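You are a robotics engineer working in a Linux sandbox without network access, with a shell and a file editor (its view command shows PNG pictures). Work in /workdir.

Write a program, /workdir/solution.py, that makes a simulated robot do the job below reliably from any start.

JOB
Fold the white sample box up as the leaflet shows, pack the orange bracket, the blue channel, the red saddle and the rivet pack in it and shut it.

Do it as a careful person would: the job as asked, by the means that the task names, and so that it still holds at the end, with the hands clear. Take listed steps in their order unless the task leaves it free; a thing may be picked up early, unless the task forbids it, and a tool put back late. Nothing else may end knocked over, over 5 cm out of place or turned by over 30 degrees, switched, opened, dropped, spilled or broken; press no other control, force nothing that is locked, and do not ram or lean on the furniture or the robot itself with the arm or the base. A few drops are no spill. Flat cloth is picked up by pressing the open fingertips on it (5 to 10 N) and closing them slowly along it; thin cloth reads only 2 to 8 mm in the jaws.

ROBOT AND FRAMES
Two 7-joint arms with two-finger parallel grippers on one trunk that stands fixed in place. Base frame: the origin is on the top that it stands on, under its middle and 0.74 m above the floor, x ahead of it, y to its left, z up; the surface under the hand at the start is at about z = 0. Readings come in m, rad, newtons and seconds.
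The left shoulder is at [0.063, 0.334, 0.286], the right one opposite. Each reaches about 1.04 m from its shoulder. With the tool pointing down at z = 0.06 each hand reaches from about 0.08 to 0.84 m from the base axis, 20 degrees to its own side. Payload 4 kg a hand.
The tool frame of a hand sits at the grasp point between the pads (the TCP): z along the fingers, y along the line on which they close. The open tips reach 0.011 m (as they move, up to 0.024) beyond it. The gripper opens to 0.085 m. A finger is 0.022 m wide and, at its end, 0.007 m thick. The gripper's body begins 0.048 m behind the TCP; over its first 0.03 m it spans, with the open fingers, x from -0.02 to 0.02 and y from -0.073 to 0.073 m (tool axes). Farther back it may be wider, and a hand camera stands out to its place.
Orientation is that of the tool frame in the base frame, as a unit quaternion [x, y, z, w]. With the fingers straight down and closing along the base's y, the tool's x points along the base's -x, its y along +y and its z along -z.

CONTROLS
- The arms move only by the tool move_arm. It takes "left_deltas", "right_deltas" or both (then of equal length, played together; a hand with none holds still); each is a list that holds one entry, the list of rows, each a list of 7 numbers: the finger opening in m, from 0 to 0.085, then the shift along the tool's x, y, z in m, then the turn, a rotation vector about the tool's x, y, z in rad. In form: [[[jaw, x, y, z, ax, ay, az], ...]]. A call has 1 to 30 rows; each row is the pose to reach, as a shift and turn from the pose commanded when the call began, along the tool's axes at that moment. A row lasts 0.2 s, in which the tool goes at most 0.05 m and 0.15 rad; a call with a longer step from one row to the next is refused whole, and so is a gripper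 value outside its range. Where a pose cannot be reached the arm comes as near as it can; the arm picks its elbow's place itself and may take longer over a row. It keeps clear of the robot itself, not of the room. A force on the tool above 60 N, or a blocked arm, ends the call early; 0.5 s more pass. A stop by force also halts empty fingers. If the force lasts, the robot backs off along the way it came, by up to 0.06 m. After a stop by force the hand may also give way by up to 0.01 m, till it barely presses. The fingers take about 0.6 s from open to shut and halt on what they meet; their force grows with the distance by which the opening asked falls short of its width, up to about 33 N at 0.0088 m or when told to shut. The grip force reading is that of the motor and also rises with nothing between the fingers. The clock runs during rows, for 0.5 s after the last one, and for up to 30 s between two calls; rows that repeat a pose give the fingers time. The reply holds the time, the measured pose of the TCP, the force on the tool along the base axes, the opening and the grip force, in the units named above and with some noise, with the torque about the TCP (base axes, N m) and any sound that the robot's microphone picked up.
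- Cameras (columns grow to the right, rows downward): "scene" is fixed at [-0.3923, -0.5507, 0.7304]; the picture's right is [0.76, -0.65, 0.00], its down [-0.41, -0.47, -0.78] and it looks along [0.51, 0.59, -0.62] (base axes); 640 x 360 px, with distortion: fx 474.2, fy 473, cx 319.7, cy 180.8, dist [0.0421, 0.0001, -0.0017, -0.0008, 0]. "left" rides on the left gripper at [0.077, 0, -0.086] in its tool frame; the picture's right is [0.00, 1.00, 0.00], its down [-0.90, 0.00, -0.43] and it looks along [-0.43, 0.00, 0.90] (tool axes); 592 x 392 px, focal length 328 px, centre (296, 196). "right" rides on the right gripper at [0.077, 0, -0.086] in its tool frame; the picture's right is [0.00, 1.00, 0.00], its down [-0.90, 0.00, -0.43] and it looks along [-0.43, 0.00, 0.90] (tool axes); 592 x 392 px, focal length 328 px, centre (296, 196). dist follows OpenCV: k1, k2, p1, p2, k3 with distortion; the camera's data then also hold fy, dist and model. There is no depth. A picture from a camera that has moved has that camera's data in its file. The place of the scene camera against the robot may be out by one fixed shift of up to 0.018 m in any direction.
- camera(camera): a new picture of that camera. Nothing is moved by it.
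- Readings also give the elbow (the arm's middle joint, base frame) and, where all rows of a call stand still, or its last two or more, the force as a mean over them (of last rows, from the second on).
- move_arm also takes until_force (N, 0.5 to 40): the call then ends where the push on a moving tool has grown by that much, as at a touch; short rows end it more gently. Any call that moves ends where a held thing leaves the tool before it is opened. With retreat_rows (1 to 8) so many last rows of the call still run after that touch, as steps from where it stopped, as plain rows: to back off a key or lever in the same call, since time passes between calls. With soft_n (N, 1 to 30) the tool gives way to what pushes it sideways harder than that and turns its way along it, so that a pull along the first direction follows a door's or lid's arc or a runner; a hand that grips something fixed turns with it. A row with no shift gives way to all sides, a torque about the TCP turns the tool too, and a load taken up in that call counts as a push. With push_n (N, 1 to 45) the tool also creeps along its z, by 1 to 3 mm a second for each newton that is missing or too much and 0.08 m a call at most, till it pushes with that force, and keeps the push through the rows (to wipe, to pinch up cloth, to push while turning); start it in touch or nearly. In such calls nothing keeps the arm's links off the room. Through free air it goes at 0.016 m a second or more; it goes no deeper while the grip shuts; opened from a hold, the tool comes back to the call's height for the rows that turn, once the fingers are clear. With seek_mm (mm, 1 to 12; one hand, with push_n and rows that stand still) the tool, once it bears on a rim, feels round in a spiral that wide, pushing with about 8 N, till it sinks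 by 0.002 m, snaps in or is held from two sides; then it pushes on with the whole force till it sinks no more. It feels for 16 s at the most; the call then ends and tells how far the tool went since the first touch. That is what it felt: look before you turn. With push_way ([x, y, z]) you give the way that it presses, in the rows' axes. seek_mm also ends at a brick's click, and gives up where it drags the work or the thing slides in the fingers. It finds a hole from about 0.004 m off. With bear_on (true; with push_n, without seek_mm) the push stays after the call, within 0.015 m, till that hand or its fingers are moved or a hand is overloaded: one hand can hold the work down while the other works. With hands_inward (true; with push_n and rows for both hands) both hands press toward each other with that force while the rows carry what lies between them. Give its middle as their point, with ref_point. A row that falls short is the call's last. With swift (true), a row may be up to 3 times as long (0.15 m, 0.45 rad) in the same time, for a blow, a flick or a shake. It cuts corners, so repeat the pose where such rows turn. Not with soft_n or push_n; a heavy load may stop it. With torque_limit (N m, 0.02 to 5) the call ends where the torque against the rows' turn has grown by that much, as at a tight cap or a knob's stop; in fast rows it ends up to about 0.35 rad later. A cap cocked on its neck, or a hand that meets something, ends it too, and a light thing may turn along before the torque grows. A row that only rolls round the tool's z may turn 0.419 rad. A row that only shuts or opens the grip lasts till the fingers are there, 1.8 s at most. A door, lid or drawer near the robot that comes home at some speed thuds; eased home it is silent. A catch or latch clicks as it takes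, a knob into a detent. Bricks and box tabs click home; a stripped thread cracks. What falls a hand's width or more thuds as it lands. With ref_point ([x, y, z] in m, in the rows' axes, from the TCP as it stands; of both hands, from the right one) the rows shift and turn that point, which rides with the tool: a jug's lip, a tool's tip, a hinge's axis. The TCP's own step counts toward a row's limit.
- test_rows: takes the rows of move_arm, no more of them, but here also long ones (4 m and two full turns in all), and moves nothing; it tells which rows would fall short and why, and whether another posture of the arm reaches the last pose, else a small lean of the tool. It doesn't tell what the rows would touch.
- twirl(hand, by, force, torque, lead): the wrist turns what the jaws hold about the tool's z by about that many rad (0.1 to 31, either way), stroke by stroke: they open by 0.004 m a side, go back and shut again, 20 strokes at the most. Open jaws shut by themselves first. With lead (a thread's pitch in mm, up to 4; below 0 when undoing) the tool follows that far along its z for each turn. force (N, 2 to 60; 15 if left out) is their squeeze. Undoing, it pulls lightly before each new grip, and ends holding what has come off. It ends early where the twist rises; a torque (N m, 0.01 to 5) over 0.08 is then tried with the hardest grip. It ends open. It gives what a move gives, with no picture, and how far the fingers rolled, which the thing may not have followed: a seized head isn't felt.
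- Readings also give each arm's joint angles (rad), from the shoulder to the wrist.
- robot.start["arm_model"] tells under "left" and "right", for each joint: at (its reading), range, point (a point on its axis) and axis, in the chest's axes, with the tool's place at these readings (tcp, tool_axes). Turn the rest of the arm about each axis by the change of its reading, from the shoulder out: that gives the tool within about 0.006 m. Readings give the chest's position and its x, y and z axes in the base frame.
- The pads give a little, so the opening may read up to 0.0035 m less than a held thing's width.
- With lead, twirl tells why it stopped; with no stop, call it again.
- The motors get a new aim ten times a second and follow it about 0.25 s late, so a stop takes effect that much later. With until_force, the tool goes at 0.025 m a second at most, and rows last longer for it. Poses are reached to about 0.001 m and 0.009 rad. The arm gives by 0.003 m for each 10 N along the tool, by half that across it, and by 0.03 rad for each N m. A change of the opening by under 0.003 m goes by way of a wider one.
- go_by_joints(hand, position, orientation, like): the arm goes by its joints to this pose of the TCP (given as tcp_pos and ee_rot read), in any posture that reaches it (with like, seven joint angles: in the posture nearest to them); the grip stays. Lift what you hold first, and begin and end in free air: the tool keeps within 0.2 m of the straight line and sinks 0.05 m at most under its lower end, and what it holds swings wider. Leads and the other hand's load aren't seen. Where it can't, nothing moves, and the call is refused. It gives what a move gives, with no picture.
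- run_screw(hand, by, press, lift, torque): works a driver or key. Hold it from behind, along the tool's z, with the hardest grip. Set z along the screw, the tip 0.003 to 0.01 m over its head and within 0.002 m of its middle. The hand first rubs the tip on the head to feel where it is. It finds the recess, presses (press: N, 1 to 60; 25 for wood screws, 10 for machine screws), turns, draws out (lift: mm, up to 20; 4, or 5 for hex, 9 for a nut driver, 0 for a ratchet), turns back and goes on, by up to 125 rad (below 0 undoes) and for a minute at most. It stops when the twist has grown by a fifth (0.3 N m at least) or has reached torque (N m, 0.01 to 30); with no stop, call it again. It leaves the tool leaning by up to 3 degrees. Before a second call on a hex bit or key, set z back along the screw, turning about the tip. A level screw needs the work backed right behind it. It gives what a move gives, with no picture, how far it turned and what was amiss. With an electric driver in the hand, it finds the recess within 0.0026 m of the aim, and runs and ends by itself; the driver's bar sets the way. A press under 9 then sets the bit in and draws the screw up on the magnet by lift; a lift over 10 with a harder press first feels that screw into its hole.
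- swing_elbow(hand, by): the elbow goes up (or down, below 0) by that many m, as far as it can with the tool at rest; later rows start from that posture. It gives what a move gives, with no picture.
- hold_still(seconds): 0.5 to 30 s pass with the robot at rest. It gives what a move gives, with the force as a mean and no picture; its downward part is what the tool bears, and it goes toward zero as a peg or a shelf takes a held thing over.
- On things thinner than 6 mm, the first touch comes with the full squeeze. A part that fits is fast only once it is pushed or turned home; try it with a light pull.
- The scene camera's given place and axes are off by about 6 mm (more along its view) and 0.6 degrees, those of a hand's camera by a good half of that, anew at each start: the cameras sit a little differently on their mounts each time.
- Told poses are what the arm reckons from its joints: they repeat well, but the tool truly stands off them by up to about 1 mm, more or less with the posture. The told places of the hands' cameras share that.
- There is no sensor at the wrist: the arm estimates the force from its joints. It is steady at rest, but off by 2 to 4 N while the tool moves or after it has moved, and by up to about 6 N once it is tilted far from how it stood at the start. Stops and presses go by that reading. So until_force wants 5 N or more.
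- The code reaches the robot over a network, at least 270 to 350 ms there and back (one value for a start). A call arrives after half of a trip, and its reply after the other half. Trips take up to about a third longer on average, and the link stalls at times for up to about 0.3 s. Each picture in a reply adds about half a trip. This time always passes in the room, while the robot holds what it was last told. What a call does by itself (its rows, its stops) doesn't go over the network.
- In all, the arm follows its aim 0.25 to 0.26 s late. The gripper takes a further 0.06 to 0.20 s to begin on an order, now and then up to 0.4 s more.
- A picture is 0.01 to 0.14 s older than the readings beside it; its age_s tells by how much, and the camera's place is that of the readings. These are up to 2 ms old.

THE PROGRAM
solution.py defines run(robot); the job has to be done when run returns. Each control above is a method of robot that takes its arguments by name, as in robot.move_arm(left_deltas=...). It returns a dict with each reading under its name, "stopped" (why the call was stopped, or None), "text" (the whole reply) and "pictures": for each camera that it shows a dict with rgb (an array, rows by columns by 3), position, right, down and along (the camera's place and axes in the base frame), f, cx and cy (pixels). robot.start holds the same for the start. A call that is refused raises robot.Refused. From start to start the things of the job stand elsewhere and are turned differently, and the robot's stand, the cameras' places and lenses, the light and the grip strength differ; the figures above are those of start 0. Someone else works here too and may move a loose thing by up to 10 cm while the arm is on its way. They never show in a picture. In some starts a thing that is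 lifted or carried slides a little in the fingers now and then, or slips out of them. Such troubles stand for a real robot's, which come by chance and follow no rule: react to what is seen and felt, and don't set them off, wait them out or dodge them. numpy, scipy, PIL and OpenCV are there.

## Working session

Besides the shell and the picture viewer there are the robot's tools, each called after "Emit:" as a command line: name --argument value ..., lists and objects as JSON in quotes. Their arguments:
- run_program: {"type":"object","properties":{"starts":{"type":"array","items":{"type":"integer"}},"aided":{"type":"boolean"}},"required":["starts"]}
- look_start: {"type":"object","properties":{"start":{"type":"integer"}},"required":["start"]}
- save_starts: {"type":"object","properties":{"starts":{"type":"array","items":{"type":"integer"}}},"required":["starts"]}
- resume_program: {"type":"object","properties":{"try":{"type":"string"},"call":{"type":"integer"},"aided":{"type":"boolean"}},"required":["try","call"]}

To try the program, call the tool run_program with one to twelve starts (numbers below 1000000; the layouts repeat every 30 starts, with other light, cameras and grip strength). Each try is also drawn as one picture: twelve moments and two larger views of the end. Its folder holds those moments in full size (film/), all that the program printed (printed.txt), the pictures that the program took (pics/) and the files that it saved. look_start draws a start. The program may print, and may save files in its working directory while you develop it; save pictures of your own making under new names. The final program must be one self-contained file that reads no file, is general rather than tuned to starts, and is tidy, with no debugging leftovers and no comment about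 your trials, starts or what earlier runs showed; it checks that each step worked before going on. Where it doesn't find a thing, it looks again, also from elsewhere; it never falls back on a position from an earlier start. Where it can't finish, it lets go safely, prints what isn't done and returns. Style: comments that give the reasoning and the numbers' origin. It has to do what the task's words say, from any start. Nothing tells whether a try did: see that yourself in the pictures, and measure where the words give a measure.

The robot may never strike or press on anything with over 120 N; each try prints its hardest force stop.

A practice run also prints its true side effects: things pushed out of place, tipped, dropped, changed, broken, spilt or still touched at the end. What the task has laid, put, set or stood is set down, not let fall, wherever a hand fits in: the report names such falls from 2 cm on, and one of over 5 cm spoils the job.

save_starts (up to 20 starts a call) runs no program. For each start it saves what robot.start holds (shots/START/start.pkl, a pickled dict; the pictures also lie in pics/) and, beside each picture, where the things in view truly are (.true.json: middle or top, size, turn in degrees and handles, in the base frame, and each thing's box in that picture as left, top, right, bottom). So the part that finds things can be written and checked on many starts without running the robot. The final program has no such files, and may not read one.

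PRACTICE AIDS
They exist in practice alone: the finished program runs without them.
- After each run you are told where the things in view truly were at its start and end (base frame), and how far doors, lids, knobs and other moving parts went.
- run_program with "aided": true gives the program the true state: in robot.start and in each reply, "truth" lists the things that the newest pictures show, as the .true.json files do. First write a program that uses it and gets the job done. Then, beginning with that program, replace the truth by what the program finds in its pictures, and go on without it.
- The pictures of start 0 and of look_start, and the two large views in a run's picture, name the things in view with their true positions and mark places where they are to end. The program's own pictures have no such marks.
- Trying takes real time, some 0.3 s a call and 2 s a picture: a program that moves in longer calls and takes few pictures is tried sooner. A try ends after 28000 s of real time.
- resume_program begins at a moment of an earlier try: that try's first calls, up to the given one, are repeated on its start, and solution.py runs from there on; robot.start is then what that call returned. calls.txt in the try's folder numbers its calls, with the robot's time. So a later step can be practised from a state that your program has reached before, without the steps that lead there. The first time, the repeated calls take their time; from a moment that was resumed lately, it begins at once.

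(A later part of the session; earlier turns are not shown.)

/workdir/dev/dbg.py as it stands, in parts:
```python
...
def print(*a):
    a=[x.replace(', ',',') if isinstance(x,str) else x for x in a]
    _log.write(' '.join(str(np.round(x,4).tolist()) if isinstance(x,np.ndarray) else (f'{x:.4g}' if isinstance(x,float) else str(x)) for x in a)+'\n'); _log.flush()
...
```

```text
truly, at the start (base frame, m): white sample box middle [0.19, 0.05, 0.002], turned 92.0 degrees; orange bracket middle [0.282, -0.323, 0.014], turned 170.0 degrees; white sample box inside top [0.188, 0.05, 0.003], turned 92.0 degrees; blue channel middle [0.252, -0.218, 0.012], turned 64.0 degrees; red saddle middle [0.082, 0.204, 0.012], turned -58.0 degrees; rivet pack middle [0.02, -0.232, 0.012], turned -70.0 degrees; white sample box inner wall middle [0.314, 0.055, 0.002], turned to 0.0 degrees (shut 90.0, open 0.0); white sample box wall top middle [0.291, 0.054, 0.002], turned to -0.0 degrees (shut 90.0, open 0.0); white sample box front wall middle [0.269, 0.053, 0.002], turned to -0.0 degrees (shut 90.0, open 0.0); white sample box left front ear middle [0.274, -0.062, 0.002], turned to 0.0 degrees (shut 90.0, open 0.0); white sample box right front ear middle [0.265, 0.169, 0.002], turned to 0.0 degrees (shut 90.0, open 0.0); white sample box left side middle [0.194, -0.066, 0.002], turned to 0.0 degrees (shut 90.0, open 0.0); white sample box right side middle [0.185, 0.167, 0.002], turned to 0.0 degrees (shut 90.0, open 0.0); white sample box back wall middle [0.111, 0.047, 0.002], turned to -0.0 degrees (shut 90.0, open 0.0); white sample box left back ear middle [0.116, -0.068, 0.002], turned to 0.0 degrees (shut 90.0, open 0.0); white sample box right back ear middle [0.107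, 0.163, 0.002], turned to 0.0 degrees (shut 90.0, open 0.0)
truly, at the end (base frame, m): white sample box inside top [0.22, -0.081, 0.003], turned 15.0 degrees; white sample box wall top middle [0.235, -0.137, 0.041], turned to 84.4 degrees (shut 90.0, open 0.0); white sample box front wall middle [0.236, -0.14, 0.021], turned to 89.2 degrees (shut 90.0, open 0.0); white sample box inner wall middle [0.234, -0.133, 0.022], turned to 94.5 degrees (shut 90.0, open 0.0); white sample box lid flap middle [0.233, -0.13, 0.022], turned to 87.1 degrees (shut 90.0, open 0.0); white sample box right lid wing middle [0.308, -0.056, 0.025], turned to 90.7 degrees (shut 90.0, open 0.0); white sample box right side middle [0.314, -0.058, 0.021], turned to 89.5 degrees (shut 90.0, open 0.0); white sample box lid middle [0.219, -0.078, 0.039], turned to 92.8 degrees (shut 90.0, open 0.0); white sample box back wall middle [0.205, -0.026, 0.021], turned to 89.1 degrees (shut 90.0, open 0.0); white sample box left side middle [0.127, -0.108, 0.021], turned to 89.2 degrees (shut 90.0, open 0.0)
truly, parts that move: white sample box inner wall turns from 90 (shut) to 0 (open) degrees: 0 at the start, -1.3 to 122.4 on the way, 94.5 at the end; white sample box wall top turns from 90 (shut) to 0 (open) degrees: -0 at the start, -0 to 87.1 on the way, 84.4 at the end; white sample box front wall turns from 90 (shut) to 0 (open) degrees: -0 at the start, -0.1 to 90.7 on the way, 89.2 at the end; white sample box left front ear turns from 90 (shut) to 0 (open) degrees: 0 at the start, -39.1 to 149 on the way, 89.5 at the end; white sample box right front ear turns from 90 (shut) to 0 (open) degrees: 0 at the start, -38.5 to 156.8 on the way, 89.5 at the end; white sample box left side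 turns from 90 (shut) to 0 (open) degrees: 0 at the start, 0 to 149.9 on the way, 89.2 at the end; white sample box right side turns from 90 (shut) to 0 (open) degrees: 0 at the start, -0.2 to 149.7 on the way, 89.5 at the end; white sample box back wall turns from 90 (shut) to 0 (open) degrees: -0 at the start, -0.2 to 90.7 on the way, 89.1 at the end
Broke off a try: stopped in row 18 (left hand): the held thing left the tool; the commanded pose is now the measured one
The box is folded, packed and shut.

start 107: the program ran to its end; ended at 1319 s after 471 calls; force stops 0; side effects: none; picture: runs/087_start107/film.png
truly, at the start (base frame, m): white sample box middle [0.226, 0.102, 0.002], turned 97.0 degrees; orange bracket middle [0.153, -0.082, 0.014], turned 37.0 degrees; white sample box inside top [0.225, 0.102, 0.003], turned 97.0 degrees; blue channel middle [0.186, -0.197, 0.012], turned -148.0 degrees; red saddle middle [0.25, 0.316, 0.012], turned 173.0 degrees; rivet pack middle [0.017, -0.187, 0.012], turned 101.0 degrees; white sample box left front ear middle [0.32, -0.003, 0.002], turned to 0.0 degrees (shut 90.0, open 0.0); white sample box inner wall middle [0.349, 0.117, 0.002], turned to -0.0 degrees (shut 90.0, open 0.0); white sample box right front ear middle [0.291, 0.227, 0.002], turned to 0.0 degrees (shut 90.0, open 0.0); white sample box wall top middle [0.327, 0.114, 0.002], turned to -0.0 degrees (shut 90.0, open 0.0); white sample box left side middle [0.241, -0.014, 0.002], turned to 0.0 degrees (shut 90.0, open 0.0); white sample box front wall middle [0.304, 0.112, 0.002], turned to -0.0 degrees (shut 90.0, open 0.0); white sample box right side middle [0.212, 0.217, 0.002], turned to 0.0 degrees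 (shut 90.0, open 0.0); white sample box left back ear middle [0.163, -0.023, 0.002], turned to 0.0 degrees (shut 90.0, open 0.0); white sample box left lid wing middle [0.086, -0.023, 0.002], turned to 0.0 degrees (shut 90.0, open 0.0); white sample box right back ear middle [0.135, 0.207, 0.002], turned to 0.0 degrees (shut 90.0, open 0.0)
truly, at the end (base frame, m): white sample box inside top [0.22, -0.084, 0.003], turned 15.0 degrees; white sample box wall top middle [0.234, -0.14, 0.041], turned to 88.6 degrees (shut 90.0, open 0.0); white sample box front wall middle [0.235, -0.143, 0.021], turned to 89.2 degrees (shut 90.0, open 0.0); white sample box inner wall middle [0.233, -0.136, 0.022], turned to 90.4 degrees (shut 90.0, open 0.0); white sample box lid flap middle [0.232, -0.132, 0.022], turned to 87.6 degrees (shut 90.0, open 0.0); white sample box right lid wing middle [0.308, -0.059, 0.025], turned to 90.9 degrees (shut 90.0, open 0.0); white sample box right side middle [0.314, -0.061, 0.021], turned to 89.1 degrees (shut 90.0, open 0.0); white sample box lid middle [0.219, -0.08, 0.039], turned to 92.4 degrees (shut 90.0, open 0.0); white sample box back wall middle [0.205, -0.028, 0.021], turned to 89.5 degrees (shut 90.0, open 0.0); white sample box left side middle [0.126, -0.11, 0.021], turned to 89.2 degrees (shut 90.0, open 0.0)
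truly, parts that move: white sample box left front ear turns from 90 (shut) to 0 (open) degrees: 0 at the start, -43.9 to 147.8 on the way, 89.5 at the end; white sample box inner wall turns from 90 (shut) to 0 (open) degrees: -0 at the start, -0 to 109.8 on the way, 90.4 at the end; white sample box right front ear turns from 90 (shut) to 0 (open) degrees: 0 at the start, -36.1 to 157.7 on the way, 89.5 at the end; white sample box wall top turns from 90 (shut) to 0 (open) degrees: -0 at the start, -0 to 90.9 on the way, 88.6 at the end; white sample box left side turns from 90 (shut) to 0 (open) degrees: 0 at the start, 0 to 150.2 on the way, 89.2 at the end; white sample box front wall turns from 90 (shut) to 0 (open) degrees: -0 at the start, -0 to 90.6 on the way, 89.2 at the end; white sample box right side turns from 90 (shut) to 0 (open) degrees: 0 at the start, 0 to 148 on the way, 89.1 at the end; white sample box left back ear turns from 90 (shut) to 0 (open) degrees: 0 at the start, -43.8 to 157.6 on the way, 89.5 at the end
The box is folded, packed and shut.

start 108: the program ran to its end; ended at 1567 s after 557 calls; force stops 0; side effects: none; picture: runs/087_start108/film.png
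truly, at the start (base frame, m): white sample box middle [0.196, 0.081, 0.002], turned 76.0 degrees; orange bracket middle [0.011, -0.22, 0.014], turned 23.0 degrees; white sample box inside top [0.194, 0.082, 0.003], turned 76.0 degrees; blue channel middle [0.14, -0.088, 0.012], turned 153.0 degrees; red saddle middle [0.268, 0.445, 0.012], turned 6.0 degrees; rivet pack middle [0.022, -0.108, 0.012], turned -123.0 degrees; white sample box inner wall middle [0.316, 0.051, 0.002], turned to 0.0 degrees (shut 90.0, open 0.0); white sample box wall top middle [0.295, 0.057, 0.002], turned to -0.0 degrees (shut 90.0, open 0.0); white sample box left front ear middle [0.245, -0.051, 0.002], turned to 0.0 degrees (shut 90.0, open 0.0); white sample box front wall middle [0.272, 0.062, 0.002], turned to -0.0 degrees (shut 90.0, open 0.0); white sample box right front ear middle [0.302, 0.174, 0.002], turned to 0.0 degrees (shut 90.0, open 0.0); white sample box left side middle [0.168, -0.031, 0.002], turned to 0.0 degrees (shut 90.0, open 0.0); white sample box right side middle [0.224, 0.194, 0.002], turned to 0.0 degrees (shut 90.0, open 0.0); white sample box right back ear middle [0.149, 0.213, 0.002], turned to 0.0 degrees (shut 90.0, open 0.0); white sample box left back ear middle [0.092, -0.012, 0.002], turned to 0.0 degrees (shut 90.0, open 0.0); white sample box back wall middle [0.12, 0.1, 0.002], turned to -0.0 degrees (shut 90.0, open 0.0)
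truly, at the end (base frame, m): white sample box inside top [0.22, -0.083, 0.003], turned 15.0 degrees; white sample box wall top middle [0.234, -0.139, 0.041], turned to 89.2 degrees (shut 90.0, open 0.0); white sample box front wall middle [0.235, -0.142, 0.021], turned to 89.2 degrees (shut 90.0, open 0.0); white sample box inner wall middle [0.233, -0.135, 0.022], turned to 89.7 degrees (shut 90.0, open 0.0); white sample box lid flap middle [0.232, -0.132, 0.023], turned to 87.7 degrees (shut 90.0, open 0.0); white sample box right lid wing middle [0.308, -0.058, 0.025], turned to 90.6 degrees (shut 90.0, open 0.0); white sample box right side middle [0.314, -0.06, 0.021], turned to 89.1 degrees (shut 90.0, open 0.0); white sample box lid middle [0.219, -0.08, 0.039], turned to 92.2 degrees (shut 90.0, open 0.0); white sample box right back ear middle [0.278, -0.012, 0.021], turned to 89.4 degrees (shut 90.0, open 0.0); white sample box back wall middle [0.205, -0.027, 0.021], turned to 89.2 degrees (shut 90.0, open 0.0); white sample box left side middle [0.127, -0.109, 0.021], turned to 89.1 degrees (shut 90.0, open 0.0)
truly, parts that move: white sample box inner wall turns from 90 (shut) to 0 (open) degrees: 0 at the start, -0.6 to 108.3 on the way, 89.7 at the end; white sample box wall top turns from 90 (shut) to 0 (open) degrees: -0 at the start, -0 to 95.6 on the way, 89.2 at the end; white sample box left front ear turns from 90 (shut) to 0 (open) degrees: 0 at the start, -39 to 150.9 on the way, 89.5 at the end; white sample box front wall turns from 90 (shut) to 0 (open) degrees: -0 at the start, -0 to 90.6 on the way, 89.2 at the end; white sample box right front ear turns from 90 (shut) to 0 (open) degrees: 0 at the start, -42 to 155.5 on the way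, 89.5 at the end; white sample box left side turns from 90 (shut) to 0 (open) degrees: 0 at the start, 0 to 149.7 on the way, 89.1 at the end; white sample box right side turns from 90 (shut) to 0 (open) degrees: 0 at the start, -0.1 to 150.3 on the way, 89.1 at the end; white sample box right back ear turns from 90 (shut) to 0 (open) degrees: 0 at the start, -41.9 to 150.9 on the way, 89.4 at the end
Broke off a try: stopped in row 13 (left hand): the held thing left the tool; the commanded pose is now the measured one
The box is folded, packed and shut.

start 109: the program ran to its end; ended at 1544 s after 574 calls; force stops 0; side effects: none; picture: runs/087_start109/film.png
truly, at the start (base frame, m): white sample box middle [0.143, 0.038, 0.002], turned -106.0 degrees; orange bracket middle [0.188, 0.302, 0.014], turned 139.0 degrees; white sample box inside top [0.144, 0.038, 0.003], turned -106.0 degrees; blue channel middle [0.191, 0.194, 0.012], turned 10.0 degrees; red saddle middle [0.208, -0.191, 0.012], turned 135.0 degrees; rivet pack middle [0.003, 0.233, 0.012], turned 17.0 degrees; leaflet middle [0.495, 0.032, 0.133], turned -86.0 degrees; white sample box left lid wing middle [0.321, 0.097, 0.002], turned to 0.0 degrees (shut 90.0, open 0.0); white sample box lid flap middle [0.355, -0.024, 0.002], turned to 0.0 degrees (shut 90.0, open 0.0); duct tape middle [0.54, 0.47, 0.024], turned -90.0 degrees; white sample box lid middle [0.289, -0.005, 0.002], turned to -0.0 degrees (shut 90.0, open 0.0); white sample box left back ear middle [0.25, 0.127, 0.002], turned to 0.0 degrees (shut 90.0, open 0.0); white sample box back wall middle [0.218, 0.016, 0.002], turned to -0.0 degrees (shut 90.0, open 0.0); white sample box right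 lid wing middle [0.261, -0.107, 0.002], turned to 0.0 degrees (shut 90.0, open 0.0); white sample box left side middle [0.176, 0.15, 0.002], turned to 0.0 degrees (shut 90.0, open 0.0); white sample box right back ear middle [0.185, -0.095, 0.002], turned to 0.0 degrees (shut 90.0, open 0.0)
truly, at the end (base frame, m): white sample box inside top [0.219, -0.083, 0.003], turned 15.0 degrees; white sample box wall top middle [0.234, -0.139, 0.041], turned to 85.4 degrees (shut 90.0, open 0.0); leaflet middle [0.495, 0.032, 0.133], turned -86.0 degrees; white sample box front wall middle [0.235, -0.142, 0.021], turned to 89.2 degrees (shut 90.0, open 0.0); white sample box inner wall middle [0.233, -0.135, 0.022], turned to 93.6 degrees (shut 90.0, open 0.0); white sample box lid flap middle [0.232, -0.132, 0.021], turned to 87.4 degrees (shut 90.0, open 0.0); white sample box right lid wing middle [0.308, -0.058, 0.024], turned to 91.3 degrees (shut 90.0, open 0.0); white sample box right side middle [0.314, -0.06, 0.021], turned to 89.2 degrees (shut 90.0, open 0.0); white sample box lid middle [0.219, -0.08, 0.038], turned to 92.6 degrees (shut 90.0, open 0.0); white sample box right back ear middle [0.278, -0.012, 0.021], turned to 89.5 degrees (shut 90.0, open 0.0); white sample box back wall middle [0.205, -0.027, 0.021], turned to 89.6 degrees (shut 90.0, open 0.0); white sample box left lid wing middle [0.131, -0.105, 0.024], turned to 91.9 degrees (shut 90.0, open 0.0); white sample box left side middle [0.126, -0.109, 0.021], turned to 89.2 degrees (shut 90.0, open 0.0); duct tape middle [0.54, 0.47, 0.024], turned -90.0 degrees
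truly, parts that move: white sample box left lid wing turns from 90 (shut) to 0 (open) degrees: 0 at the start, -0.1 to 161.7 on the way, 91.9 at the end; white sample box lid flap turns from 90 (shut) to 0 (open) degrees: 0 at the start, 0 to 106.7 on the way, 87.4 at the end; white sample box lid turns from 90 (shut) to 0 (open) degrees: -0 at the start, -0.1 to 92.6 on the way, 92.6 at the end; white sample box left back ear turns from 90 (shut) to 0 (open) degrees: 0 at the start, -39.3 to 157.9 on the way, 89.5 at the end; white sample box back wall turns from 90 (shut) to 0 (open) degrees: -0 at the start, -0.6 to 90.7 on the way, 89.6 at the end; white sample box right lid wing turns from 90 (shut) to 0 (open) degrees: 0 at the start, 0 to 161 on the way, 91.3 at the end; white sample box left side turns from 90 (shut) to 0 (open) degrees: 0 at the start, -0.1 to 149.1 on the way, 89.2 at the end; white sample box right back ear turns from 90 (shut) to 0 (open) degrees: 0 at the start, -34.7 to 159.1 on the way, 89.5 at the end
Broke off a try: a pose is out of reach
The box is folded, packed and shut.

start 110: the program ran to its end; ended at 1576 s after 578 calls; force stops 0; side effects: none; picture: runs/087_start110/film.png
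truly, at the start (base frame, m): white sample box middle [0.135, 0.078, 0.002], turned -80.0 degrees; orange bracket middle [0.421, 0.341, 0.014], turned 178.0 degrees; white sample box inside top [0.137, 0.079, 0.003], turned -80.0 degrees; blue channel middle [0.257, 0.285, 0.012], turned 50.0 degrees; red saddle middle [0.142, -0.194, 0.012], turned 24.0 degrees; rivet pack middle [0.253, 0.367, 0.012], turned 1.0 degrees; leaflet middle [0.489, 0.029, 0.133], turned -92.0 degrees; duct tape middle [0.54, 0.57, 0.024], turned -90.0 degrees; white sample box right lid wing middle [0.305, -0.001, 0.002], turned to 0.0 degrees (shut 90.0, open 0.0); white sample box lid flap middle [0.353, 0.115, 0.002], turned to 0.0 degrees (shut 90.0, open 0.0); white sample box lid middle [0.285, 0.104, 0.002], turned to -0.0 degrees (shut 90.0, open 0.0); white sample box right back ear middle [0.231, -0.023, 0.002], turned to 0.0 degrees (shut 90.0, open 0.0); white sample box back wall middle [0.213, 0.091, 0.002], turned to -0.0 degrees (shut 90.0, open 0.0); white sample box left lid wing middle [0.27, 0.209, 0.002], turned to 0.0 degrees (shut 90.0, open 0.0); white sample box right side middle [0.154, -0.036, 0.002], turned to 0.0 degrees (shut 90.0, open 0.0); white sample box left back ear middle [0.193, 0.205, 0.002], turned to 0.0 degrees (shut 90.0, open 0.0)
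truly, at the end (base frame, m): white sample box inside top [0.219, -0.083, 0.003], turned 15.0 degrees; white sample box wall top middle [0.234, -0.139, 0.041], turned to 86.2 degrees (shut 90.0, open 0.0); leaflet middle [0.489, 0.029, 0.133], turned -92.0 degrees; white sample box front wall middle [0.235, -0.142, 0.021], turned to 89.2 degrees (shut 90.0, open 0.0); white sample box inner wall middle [0.233, -0.135, 0.022], turned to 92.7 degrees (shut 90.0, open 0.0); white sample box lid flap middle [0.232, -0.131, 0.021], turned to 87.3 degrees (shut 90.0, open 0.0); white sample box right lid wing middle [0.308, -0.057, 0.024], turned to 90.7 degrees (shut 90.0, open 0.0); white sample box right side middle [0.313, -0.059, 0.021], turned to 89.4 degrees (shut 90.0, open 0.0); white sample box lid middle [0.218, -0.079, 0.038], turned to 92.7 degrees (shut 90.0, open 0.0); white sample box back wall middle [0.205, -0.027, 0.021], turned to 89.5 degrees (shut 90.0, open 0.0); white sample box left lid wing middle [0.13, -0.105, 0.024], turned to 90.9 degrees (shut 90.0, open 0.0); white sample box left side middle [0.126, -0.109, 0.021], turned to 89.2 degrees (shut 90.0, open 0.0)
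truly, parts that move: white sample box right lid wing turns from 90 (shut) to 0 (open) degrees: 0 at the start, -0.1 to 159.5 on the way, 90.7 at the end; white sample box lid flap turns from 90 (shut) to 0 (open) degrees: 0 at the start, 0 to 109 on the way, 87.3 at the end; white sample box lid turns from 90 (shut) to 0 (open) degrees: -0 at the start, -0.1 to 92.7 on the way, 92.7 at the end; white sample box right back ear turns from 90 (shut) to 0 (open) degrees: 0 at the start, -30.9 to 149.4 on the way, 89.5 at the end; white sample box back wall turns from 90 (shut) to 0 (open) degrees: -0 at the start, -0.6 to 90.7 on the way, 89.5 at the end; white sample box left lid wing turns from 90 (shut) to 0 (open) degrees: 0 at the start, 0 to 160.3 on the way, 90.9 at the end; white sample box right side turns from 90 (shut) to 0 (open) degrees: 0 at the start, 0 to 147.1 on the way, 89.4 at the end; white sample box left back ear turns from 90 (shut) to 0 (open) degrees: 0 at the start, -40.4 to 157.3 on the way, 89.4 at the end
Broke off a try: the red saddle is not properly between the fingers
The box is folded, packed and shut.

start 111: the program ran to its end; ended at 1480 s after 502 calls; force stops 0; side effects: none; picture: runs/087_start111/film.png
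truly, at the start (base frame, m): white sample box middle [0.16, 0.093, 0.002], turned 70.0 degrees; white sample box inside top [0.158, 0.094, 0.003], turned 70.0 degrees; blue channel middle [0.103, -0.145, 0.012], turned 146.0 degrees; red saddle middle [0.21, 0.373, 0.012], turned 45.0 degrees; rivet pack middle [0.009, -0.14, 0.012], turned -45.0 degrees; white sample box right front ear middle [0.275, 0.175, 0.002], turned to 0.0 degrees (shut 90.0, open 0.0); white sample box inner wall middle [0.276, 0.051, 0.002], turned to 0.0 degrees (shut 90.0, open 0.0); white sample box left front ear middle [0.195, -0.043, 0.002], turned to 0.0 degrees (shut 90.0, open 0.0); white sample box wall top middle [0.255, 0.059, 0.002], turned to -0.0 degrees (shut 90.0, open 0.0); white sample box right side middle [0.2, 0.203, 0.002], turned to 0.0 degrees (shut 90.0, open 0.0); white sample box front wall middle [0.234, 0.067, 0.002], turned to -0.0 degrees (shut 90.0, open 0.0)
truly, at the end (base frame, m): white sample box inside top [0.22, -0.083, 0.003], turned 15.0 degrees; white sample box wall top middle [0.235, -0.139, 0.041], turned to 87.8 degrees (shut 90.0, open 0.0); white sample box front wall middle [0.235, -0.142, 0.021], turned to 89.2 degrees (shut 90.0, open 0.0); white sample box inner wall middle [0.234, -0.135, 0.022], turned to 91.1 degrees (shut 90.0, open 0.0); white sample box lid flap middle [0.233, -0.132, 0.021], turned to 87.4 degrees (shut 90.0, open 0.0); white sample box right lid wing middle [0.308, -0.058, 0.024], turned to 90.1 degrees (shut 90.0, open 0.0); white sample box right side middle [0.314, -0.06, 0.021], turned to 89.5 degrees (shut 90.0, open 0.0); white sample box lid middle [0.219, -0.08, 0.038], turned to 92.6 degrees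 (shut 90.0, open 0.0); white sample box back wall middle [0.205, -0.027, 0.021], turned to 89.7 degrees (shut 90.0, open 0.0); white sample box left side middle [0.127, -0.11, 0.021], turned to 89.2 degrees (shut 90.0, open 0.0)
truly, parts that move: white sample box right front ear turns from 90 (shut) to 0 (open) degrees: 0 at the start, -36.7 to 156.4 on the way, 89.5 at the end; white sample box inner wall turns from 90 (shut) to 0 (open) degrees: 0 at the start, -1.9 to 108.6 on the way, 91.1 at the end; white sample box left front ear turns from 90 (shut) to 0 (open) degrees: 0 at the start, -39.9 to 149.6 on the way, 89.5 at the end; white sample box wall top turns from 90 (shut) to 0 (open) degrees: -0 at the start, -1.7 to 90.1 on the way, 87.8 at the end; white sample box right side turns from 90 (shut) to 0 (open) degrees: 0 at the start, -0.6 to 148.3 on the way, 89.5 at the end; white sample box front wall turns from 90 (shut) to 0 (open) degrees: -0 at the start, -0.8 to 90.6 on the way, 89.2 at the end; white sample box back wall turns from 90 (shut) to 0 (open) degrees: -0 at the start, -0.2 to 90.7 on the way, 89.7 at the end; white sample box lid turns from 90 (shut) to 0 (open) degrees: -0 at the start, -0.2 to 92.6 on the way, 92.6 at the end
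The box is folded, packed and shut.
```

View /workdir/runs/087_start105/film.png

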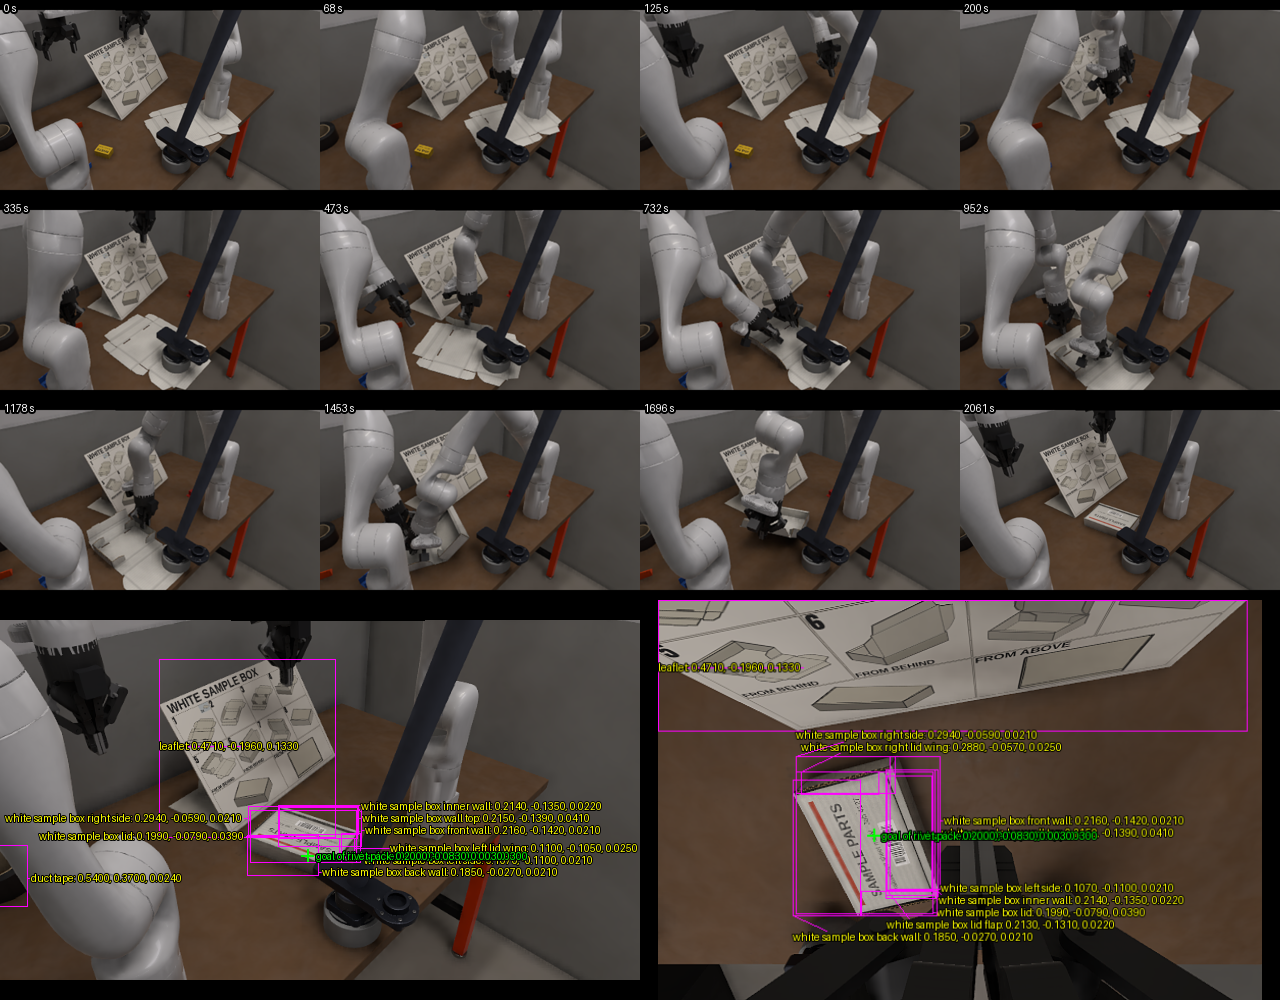

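```bash
cd /workdir; ls runs/087_start105; ls runs/087_start105/film; ls runs/087_start105/pics | tail -30; tail -5 runs/087_start105/calls.txt; cat runs/087_start105/printed.txt
```

```text
calls.txt
film
film.png
pics
printed.txt
solution.py
00_0s.png
01_68s.png
02_125s.png
03_200s.png
04_335s.png
05_473s.png
06_732s.png
07_952s.png
08_1178s.png
09_1453s.png
10_1696s.png
11_2061s.png
824_left.json
824_left.png
825_right.json
825_right.png
828_right.json
828_right.png
830_left.json
830_left.png
831_right.json
831_right.png
838_left.json
838_left.png
839_right.json
839_right.png
844_left.json
844_left.png
845_right.json
845_right.png
858_left.json
858_left.png
859_right.json
859_right.png
862_left.json
862_left.png
863_right.json
863_right.png
864_left.json
864_left.png
865_right.json
865_right.png
803 2052.6 s move_arm
804 2054.2 s move_arm
805 2055.8 s move_arm
806 2058.8 s go_by_joints
807 2061.1 s go_by_joints
Broke off a try: stopped in row 8 (left hand): the held thing left the tool; the commanded pose is now the measured one
Broke off a try: stopped in row 14 (left hand): the held thing left the tool; the commanded pose is now the measured one
The box is folded, packed and shut.
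```

```bash
cd /workdir && cat > v/packed.py <<'E'
import sys,glob,json,cv2,numpy as np
tiles=[]
for run in sorted(glob.glob(f'runs/{sys.argv[1]}_start*')):
    pics=sorted(glob.glob(run+'/pics/*.png'),key=lambda p:int(p.split('/')[-1].split('_')[0]))
    best=None
    for p in pics[::-1][:40]:
        im=cv2.imread(p); h=cv2.cvtColor(im,cv2.COLOR_BGR2HSV)
        H,S,V=h[...,0],h[...,1],h[...,2]
        blue=(H>100)&(H<125)&(S>140)&(V>50); yel=(H>19)&(H<32)&(S>170)&(V>80)
        red=((H<4)|(H>175))&(S>170)&(V>60)
        if blue.sum()>350 and yel.sum()>350 and red.sum()>150:
            ys,xs=np.nonzero(blue|yel); best=(p,im,int(xs.mean()),int(ys.mean())); break
    if best is None: print(run,'none'); continue
    p,im,x,y=best
    x=int(np.clip(x,160,592-160)); y=int(np.clip(y,140,392-140))
    t=im[y-140:y+140,x-160:x+160].copy()
    cv2.putText(t,run.split('start')[1]+' '+p.split('/')[-1]+f' /{pics[-1].split("/")[-1][:3]}',(3,14),0,0.5,(0,255,0),1)
    tiles.append(t)
while len(tiles)%4: tiles.append(np.zeros_like(tiles[0]))
cv2.imwrite('v/a.png',np.vstack([np.hstack(tiles[i:i+4]) for i in range(0,len(tiles),4)]))
E
python3 v/packed.py 087
```

```text
(no output)
```

View /workdir/v/a.png

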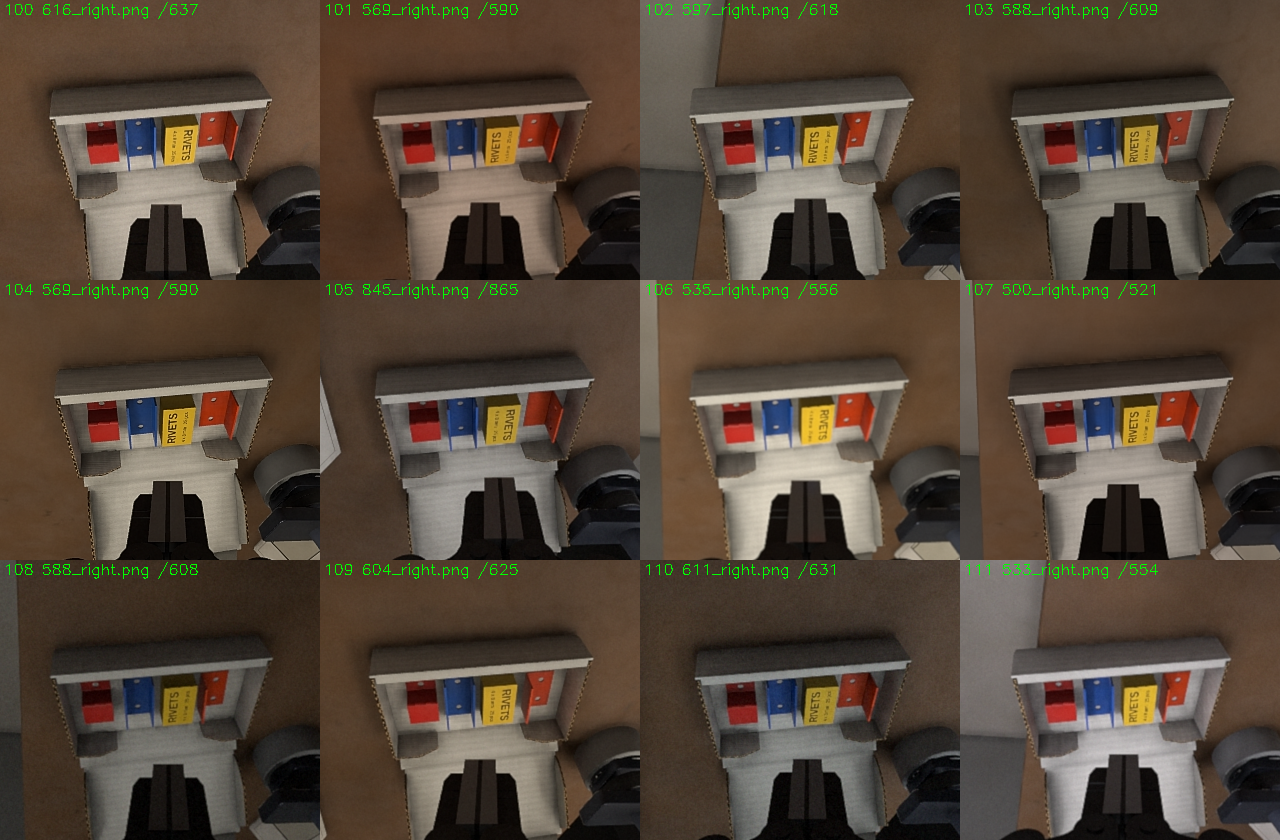

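Emit:
run_program --starts '[112,113,114,115,116,117,118,119,120,121,122,123]'

```text
start 112: the program ran to its end; ended at 1635 s after 587 calls; force stops 0; side effects: none; picture: runs/088_start112/film.png
truly, at the start (base frame, m): white sample box middle [0.12, -0.159, 0.002], turned -84.0 degrees; orange bracket middle [0.085, 0.202, 0.014], turned -147.0 degrees; white sample box inside top [0.121, -0.158, 0.003], turned -84.0 degrees; blue channel middle [0.266, 0.2, 0.012], turned -100.0 degrees; red saddle middle [0.186, -0.341, 0.012], turned -49.0 degrees; rivet pack middle [0.173, 0.094, 0.012], turned 29.0 degrees; leaflet middle [0.484, -0.144, 0.133], turned -90.0 degrees; white sample box right lid wing middle [0.284, -0.249, 0.002], turned to 0.0 degrees (shut 90.0, open 0.0); white sample box lid flap middle [0.34, -0.137, 0.002], turned to 0.0 degrees (shut 90.0, open 0.0); white sample box left lid wing middle [0.263, -0.038, 0.002], turned to 0.0 degrees (shut 90.0, open 0.0); white sample box lid middle [0.271, -0.143, 0.002], turned to -0.0 degrees (shut 90.0, open 0.0); white sample box right back ear middle [0.209, -0.266, 0.002], turned to 0.0 degrees (shut 90.0, open 0.0); duct tape middle [0.54, 0.37, 0.024], turned -90.0 degrees; white sample box left back ear middle [0.186, -0.036, 0.002], turned to 0.0 degrees (shut 90.0, open 0.0); white sample box back wall middle [0.198, -0.151, 0.002], turned to -0.0 degrees (shut 90.0, open 0.0); white sample box right side middle [0.131, -0.274, 0.002], turned to 0.0 degrees (shut 90.0, open 0.0)
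truly, at the end (base frame, m): white sample box inside top [0.219, -0.082, 0.003], turned 15.0 degrees; leaflet middle [0.484, -0.144, 0.133], turned -90.0 degrees; white sample box wall top middle [0.234, -0.137, 0.041], turned to 83.7 degrees (shut 90.0, open 0.0); white sample box front wall middle [0.235, -0.141, 0.021], turned to 89.2 degrees (shut 90.0, open 0.0); white sample box inner wall middle [0.233, -0.134, 0.022], turned to 95.2 degrees (shut 90.0, open 0.0); white sample box lid flap middle [0.232, -0.13, 0.021], turned to 87.2 degrees (shut 90.0, open 0.0); white sample box right lid wing middle [0.307, -0.056, 0.024], turned to 89.7 degrees (shut 90.0, open 0.0); white sample box right side middle [0.313, -0.058, 0.021], turned to 89.4 degrees (shut 90.0, open 0.0); white sample box lid middle [0.218, -0.078, 0.039], turned to 92.8 degrees (shut 90.0, open 0.0); white sample box back wall middle [0.204, -0.026, 0.021], turned to 89.3 degrees (shut 90.0, open 0.0); duct tape middle [0.54, 0.37, 0.024], turned -90.0 degrees; white sample box left lid wing middle [0.13, -0.103, 0.024], turned to 90.8 degrees (shut 90.0, open 0.0); white sample box left side middle [0.126, -0.108, 0.021], turned to 89.2 degrees (shut 90.0, open 0.0)
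truly, parts that move: white sample box right lid wing turns from 90 (shut) to 0 (open) degrees: 0 at the start, -0.1 to 157.9 on the way, 89.7 at the end; white sample box lid flap turns from 90 (shut) to 0 (open) degrees: 0 at the start, 0 to 107 on the way, 87.2 at the end; white sample box left lid wing turns from 90 (shut) to 0 (open) degrees: 0 at the start, 0 to 159.7 on the way, 90.8 at the end; white sample box lid turns from 90 (shut) to 0 (open) degrees: -0 at the start, -0.2 to 92.8 on the way, 92.8 at the end; white sample box right back ear turns from 90 (shut) to 0 (open) degrees: 0 at the start, -31.8 to 156.9 on the way, 89.4 at the end; white sample box left back ear turns from 90 (shut) to 0 (open) degrees: 0 at the start, -35.5 to 151.5 on the way, 89.4 at the end; white sample box back wall turns from 90 (shut) to 0 (open) degrees: -0 at the start, -0.5 to 90.7 on the way, 89.3 at the end; white sample box right side turns from 90 (shut) to 0 (open) degrees: 0 at the start, 0 to 147.6 on the way, 89.4 at the end
The box is folded, packed and shut.

start 113: the program ran to its end; ended at 1824 s after 649 calls; force stops 0; side effects: none; picture: runs/088_start113/film.png
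truly, at the start (base frame, m): white sample box middle [0.149, -0.059, 0.002], turned -88.0 degrees; orange bracket middle [0.2, 0.221, 0.014], turned 60.0 degrees; white sample box inside top [0.151, -0.059, 0.003], turned -88.0 degrees; blue channel middle [0.039, 0.178, 0.012], turned -31.0 degrees; red saddle middle [-0.003, -0.202, 0.012], turned 28.0 degrees; rivet pack middle [0.33, 0.161, 0.012], turned -59.0 degrees; leaflet middle [0.503, 0.05, 0.133], turned -89.0 degrees; white sample box lid flap middle [0.371, -0.051, 0.002], turned to 0.0 degrees (shut 90.0, open 0.0); white sample box right lid wing middle [0.308, -0.16, 0.002], turned to 0.0 degrees (shut 90.0, open 0.0); white sample box lid middle [0.301, -0.054, 0.002], turned to -0.0 degrees (shut 90.0, open 0.0); duct tape middle [0.54, 0.47, 0.024], turned -90.0 degrees; white sample box back wall middle [0.228, -0.057, 0.002], turned to -0.0 degrees (shut 90.0, open 0.0); white sample box left lid wing middle [0.3, 0.052, 0.002], turned to 0.0 degrees (shut 90.0, open 0.0); white sample box right side middle [0.153, -0.176, 0.002], turned to 0.0 degrees (shut 90.0, open 0.0); white sample box left back ear middle [0.223, 0.059, 0.002], turned to 0.0 degrees (shut 90.0, open 0.0)
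truly, at the end (base frame, m): white sample box inside top [0.219, -0.084, 0.003], turned 15.0 degrees; white sample box wall top middle [0.233, -0.14, 0.041], turned to 88.9 degrees (shut 90.0, open 0.0); leaflet middle [0.503, 0.05, 0.133], turned -89.0 degrees; white sample box front wall middle [0.234, -0.143, 0.021], turned to 89.2 degrees (shut 90.0, open 0.0); white sample box lid flap middle [0.231, -0.133, 0.023], turned to 88.2 degrees (shut 90.0, open 0.0); white sample box inner wall middle [0.232, -0.136, 0.022], turned to 90.1 degrees (shut 90.0, open 0.0); white sample box right lid wing middle [0.307, -0.059, 0.025], turned to 90.4 degrees (shut 90.0, open 0.0); white sample box right side middle [0.313, -0.061, 0.021], turned to 89.1 degrees (shut 90.0, open 0.0); white sample box lid middle [0.218, -0.08, 0.04], turned to 91.7 degrees (shut 90.0, open 0.0); white sample box right back ear middle [0.277, -0.013, 0.021], turned to 89.4 degrees (shut 90.0, open 0.0); white sample box back wall middle [0.204, -0.028, 0.021], turned to 89.3 degrees (shut 90.0, open 0.0); white sample box left lid wing middle [0.129, -0.106, 0.025], turned to 90.8 degrees (shut 90.0, open 0.0); white sample box left side middle [0.125, -0.11, 0.021], turned to 89.0 degrees (shut 90.0, open 0.0); duct tape middle [0.54, 0.47, 0.024], turned -90.0 degrees
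truly, parts that move: white sample box lid flap turns from 90 (shut) to 0 (open) degrees: 0 at the start, 0 to 112.8 on the way, 88.2 at the end; white sample box right lid wing turns from 90 (shut) to 0 (open) degrees: 0 at the start, 0 to 159.3 on the way, 90.4 at the end; white sample box lid turns from 90 (shut) to 0 (open) degrees: -0 at the start, -0.3 to 91.7 on the way, 91.7 at the end; white sample box back wall turns from 90 (shut) to 0 (open) degrees: -0 at the start, -0.1 to 90.7 on the way, 89.3 at the end; white sample box left lid wing turns from 90 (shut) to 0 (open) degrees: 0 at the start, 0 to 159.2 on the way, 90.8 at the end; white sample box right side turns from 90 (shut) to 0 (open) degrees: 0 at the start, 0 to 149.2 on the way, 89.1 at the end; white sample box left back ear turns from 90 (shut) to 0 (open) degrees: 0 at the start, -34.9 to 156.7 on the way, 89.4 at the end; white sample box right back ear turns from 90 (shut) to 0 (open) degrees: 0 at the start, -41.3 to 150.5 on the way, 89.4 at the end
The box is folded, packed and shut.

start 114: the program ran to its end; ended at 1441 s after 520 calls; force stops 0; side effects: none; picture: runs/088_start114/film.png
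truly, at the start (base frame, m): white sample box middle [0.153, -0.07, 0.002], turned -92.0 degrees; orange bracket middle [0.356, 0.232, 0.014], turned 97.0 degrees; white sample box inside top [0.155, -0.07, 0.003], turned -92.0 degrees; red saddle middle [0.139, -0.24, 0.012], turned 133.0 degrees; rivet pack middle [0.063, 0.207, 0.012], turned -91.0 degrees; leaflet middle [0.518, -0.012, 0.133], turned -90.0 degrees; white sample box lid flap middle [0.374, -0.08, 0.002], turned to 0.0 degrees (shut 90.0, open 0.0); white sample box lid middle [0.305, -0.077, 0.002], turned to -0.0 degrees (shut 90.0, open 0.0); white sample box left lid wing middle [0.312, 0.029, 0.002], turned to 0.0 degrees (shut 90.0, open 0.0); duct tape middle [0.54, 0.47, 0.024], turned -90.0 degrees; white sample box right lid wing middle [0.303, -0.183, 0.002], turned to 0.0 degrees (shut 90.0, open 0.0); white sample box back wall middle [0.232, -0.073, 0.002], turned to -0.0 degrees (shut 90.0, open 0.0); white sample box left back ear middle [0.236, 0.042, 0.002], turned to 0.0 degrees (shut 90.0, open 0.0); white sample box right back ear middle [0.226, -0.189, 0.002], turned to 0.0 degrees (shut 90.0, open 0.0); white sample box left side middle [0.158, 0.046, 0.002], turned to 0.0 degrees (shut 90.0, open 0.0); white sample box right side middle [0.148, -0.186, 0.002], turned to 0.0 degrees (shut 90.0, open 0.0)
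truly, at the end (base frame, m): white sample box inside top [0.219, -0.083, 0.003], turned 15.0 degrees; white sample box wall top middle [0.234, -0.138, 0.041], turned to 86.3 degrees (shut 90.0, open 0.0); white sample box front wall middle [0.235, -0.142, 0.021], turned to 89.2 degrees (shut 90.0, open 0.0); white sample box inner wall middle [0.233, -0.135, 0.022], turned to 92.6 degrees (shut 90.0, open 0.0); white sample box lid flap middle [0.232, -0.131, 0.022], turned to 87.1 degrees (shut 90.0, open 0.0); white sample box right lid wing middle [0.307, -0.057, 0.024], turned to 90.8 degrees (shut 90.0, open 0.0); white sample box right side middle [0.313, -0.059, 0.021], turned to 89.2 degrees (shut 90.0, open 0.0); white sample box lid middle [0.218, -0.079, 0.039], turned to 92.8 degrees (shut 90.0, open 0.0); leaflet middle [0.518, -0.012, 0.133], turned -90.0 degrees; white sample box back wall middle [0.204, -0.027, 0.021], turned to 89.1 degrees (shut 90.0, open 0.0); white sample box left lid wing middle [0.13, -0.105, 0.024], turned to 90.6 degrees (shut 90.0, open 0.0); white sample box left side middle [0.126, -0.109, 0.021], turned to 89.2 degrees (shut 90.0, open 0.0); duct tape middle [0.54, 0.47, 0.024], turned -90.0 degrees
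truly, parts that move: white sample box lid flap turns from 90 (shut) to 0 (open) degrees: 0 at the start, 0 to 106.2 on the way, 87.1 at the end; white sample box lid turns from 90 (shut) to 0 (open) degrees: -0 at the start, -0.1 to 92.8 on the way, 92.8 at the end; white sample box left lid wing turns from 90 (shut) to 0 (open) degrees: 0 at the start, -0.2 to 159.2 on the way, 90.6 at the end; white sample box right lid wing turns from 90 (shut) to 0 (open) degrees: 0 at the start, 0 to 159.8 on the way, 90.8 at the end; white sample box back wall turns from 90 (shut) to 0 (open) degrees: -0 at the start, -0.5 to 90.7 on the way, 89.1 at the end; white sample box left back ear turns from 90 (shut) to 0 (open) degrees: 0 at the start, -38.3 to 157.2 on the way, 89.4 at the end; white sample box right back ear turns from 90 (shut) to 0 (open) degrees: 0 at the start, -39.3 to 156.7 on the way, 89.4 at the end; white sample box left side turns from 90 (shut) to 0 (open) degrees: 0 at the start, 0 to 149.7 on the way, 89.2 at the end
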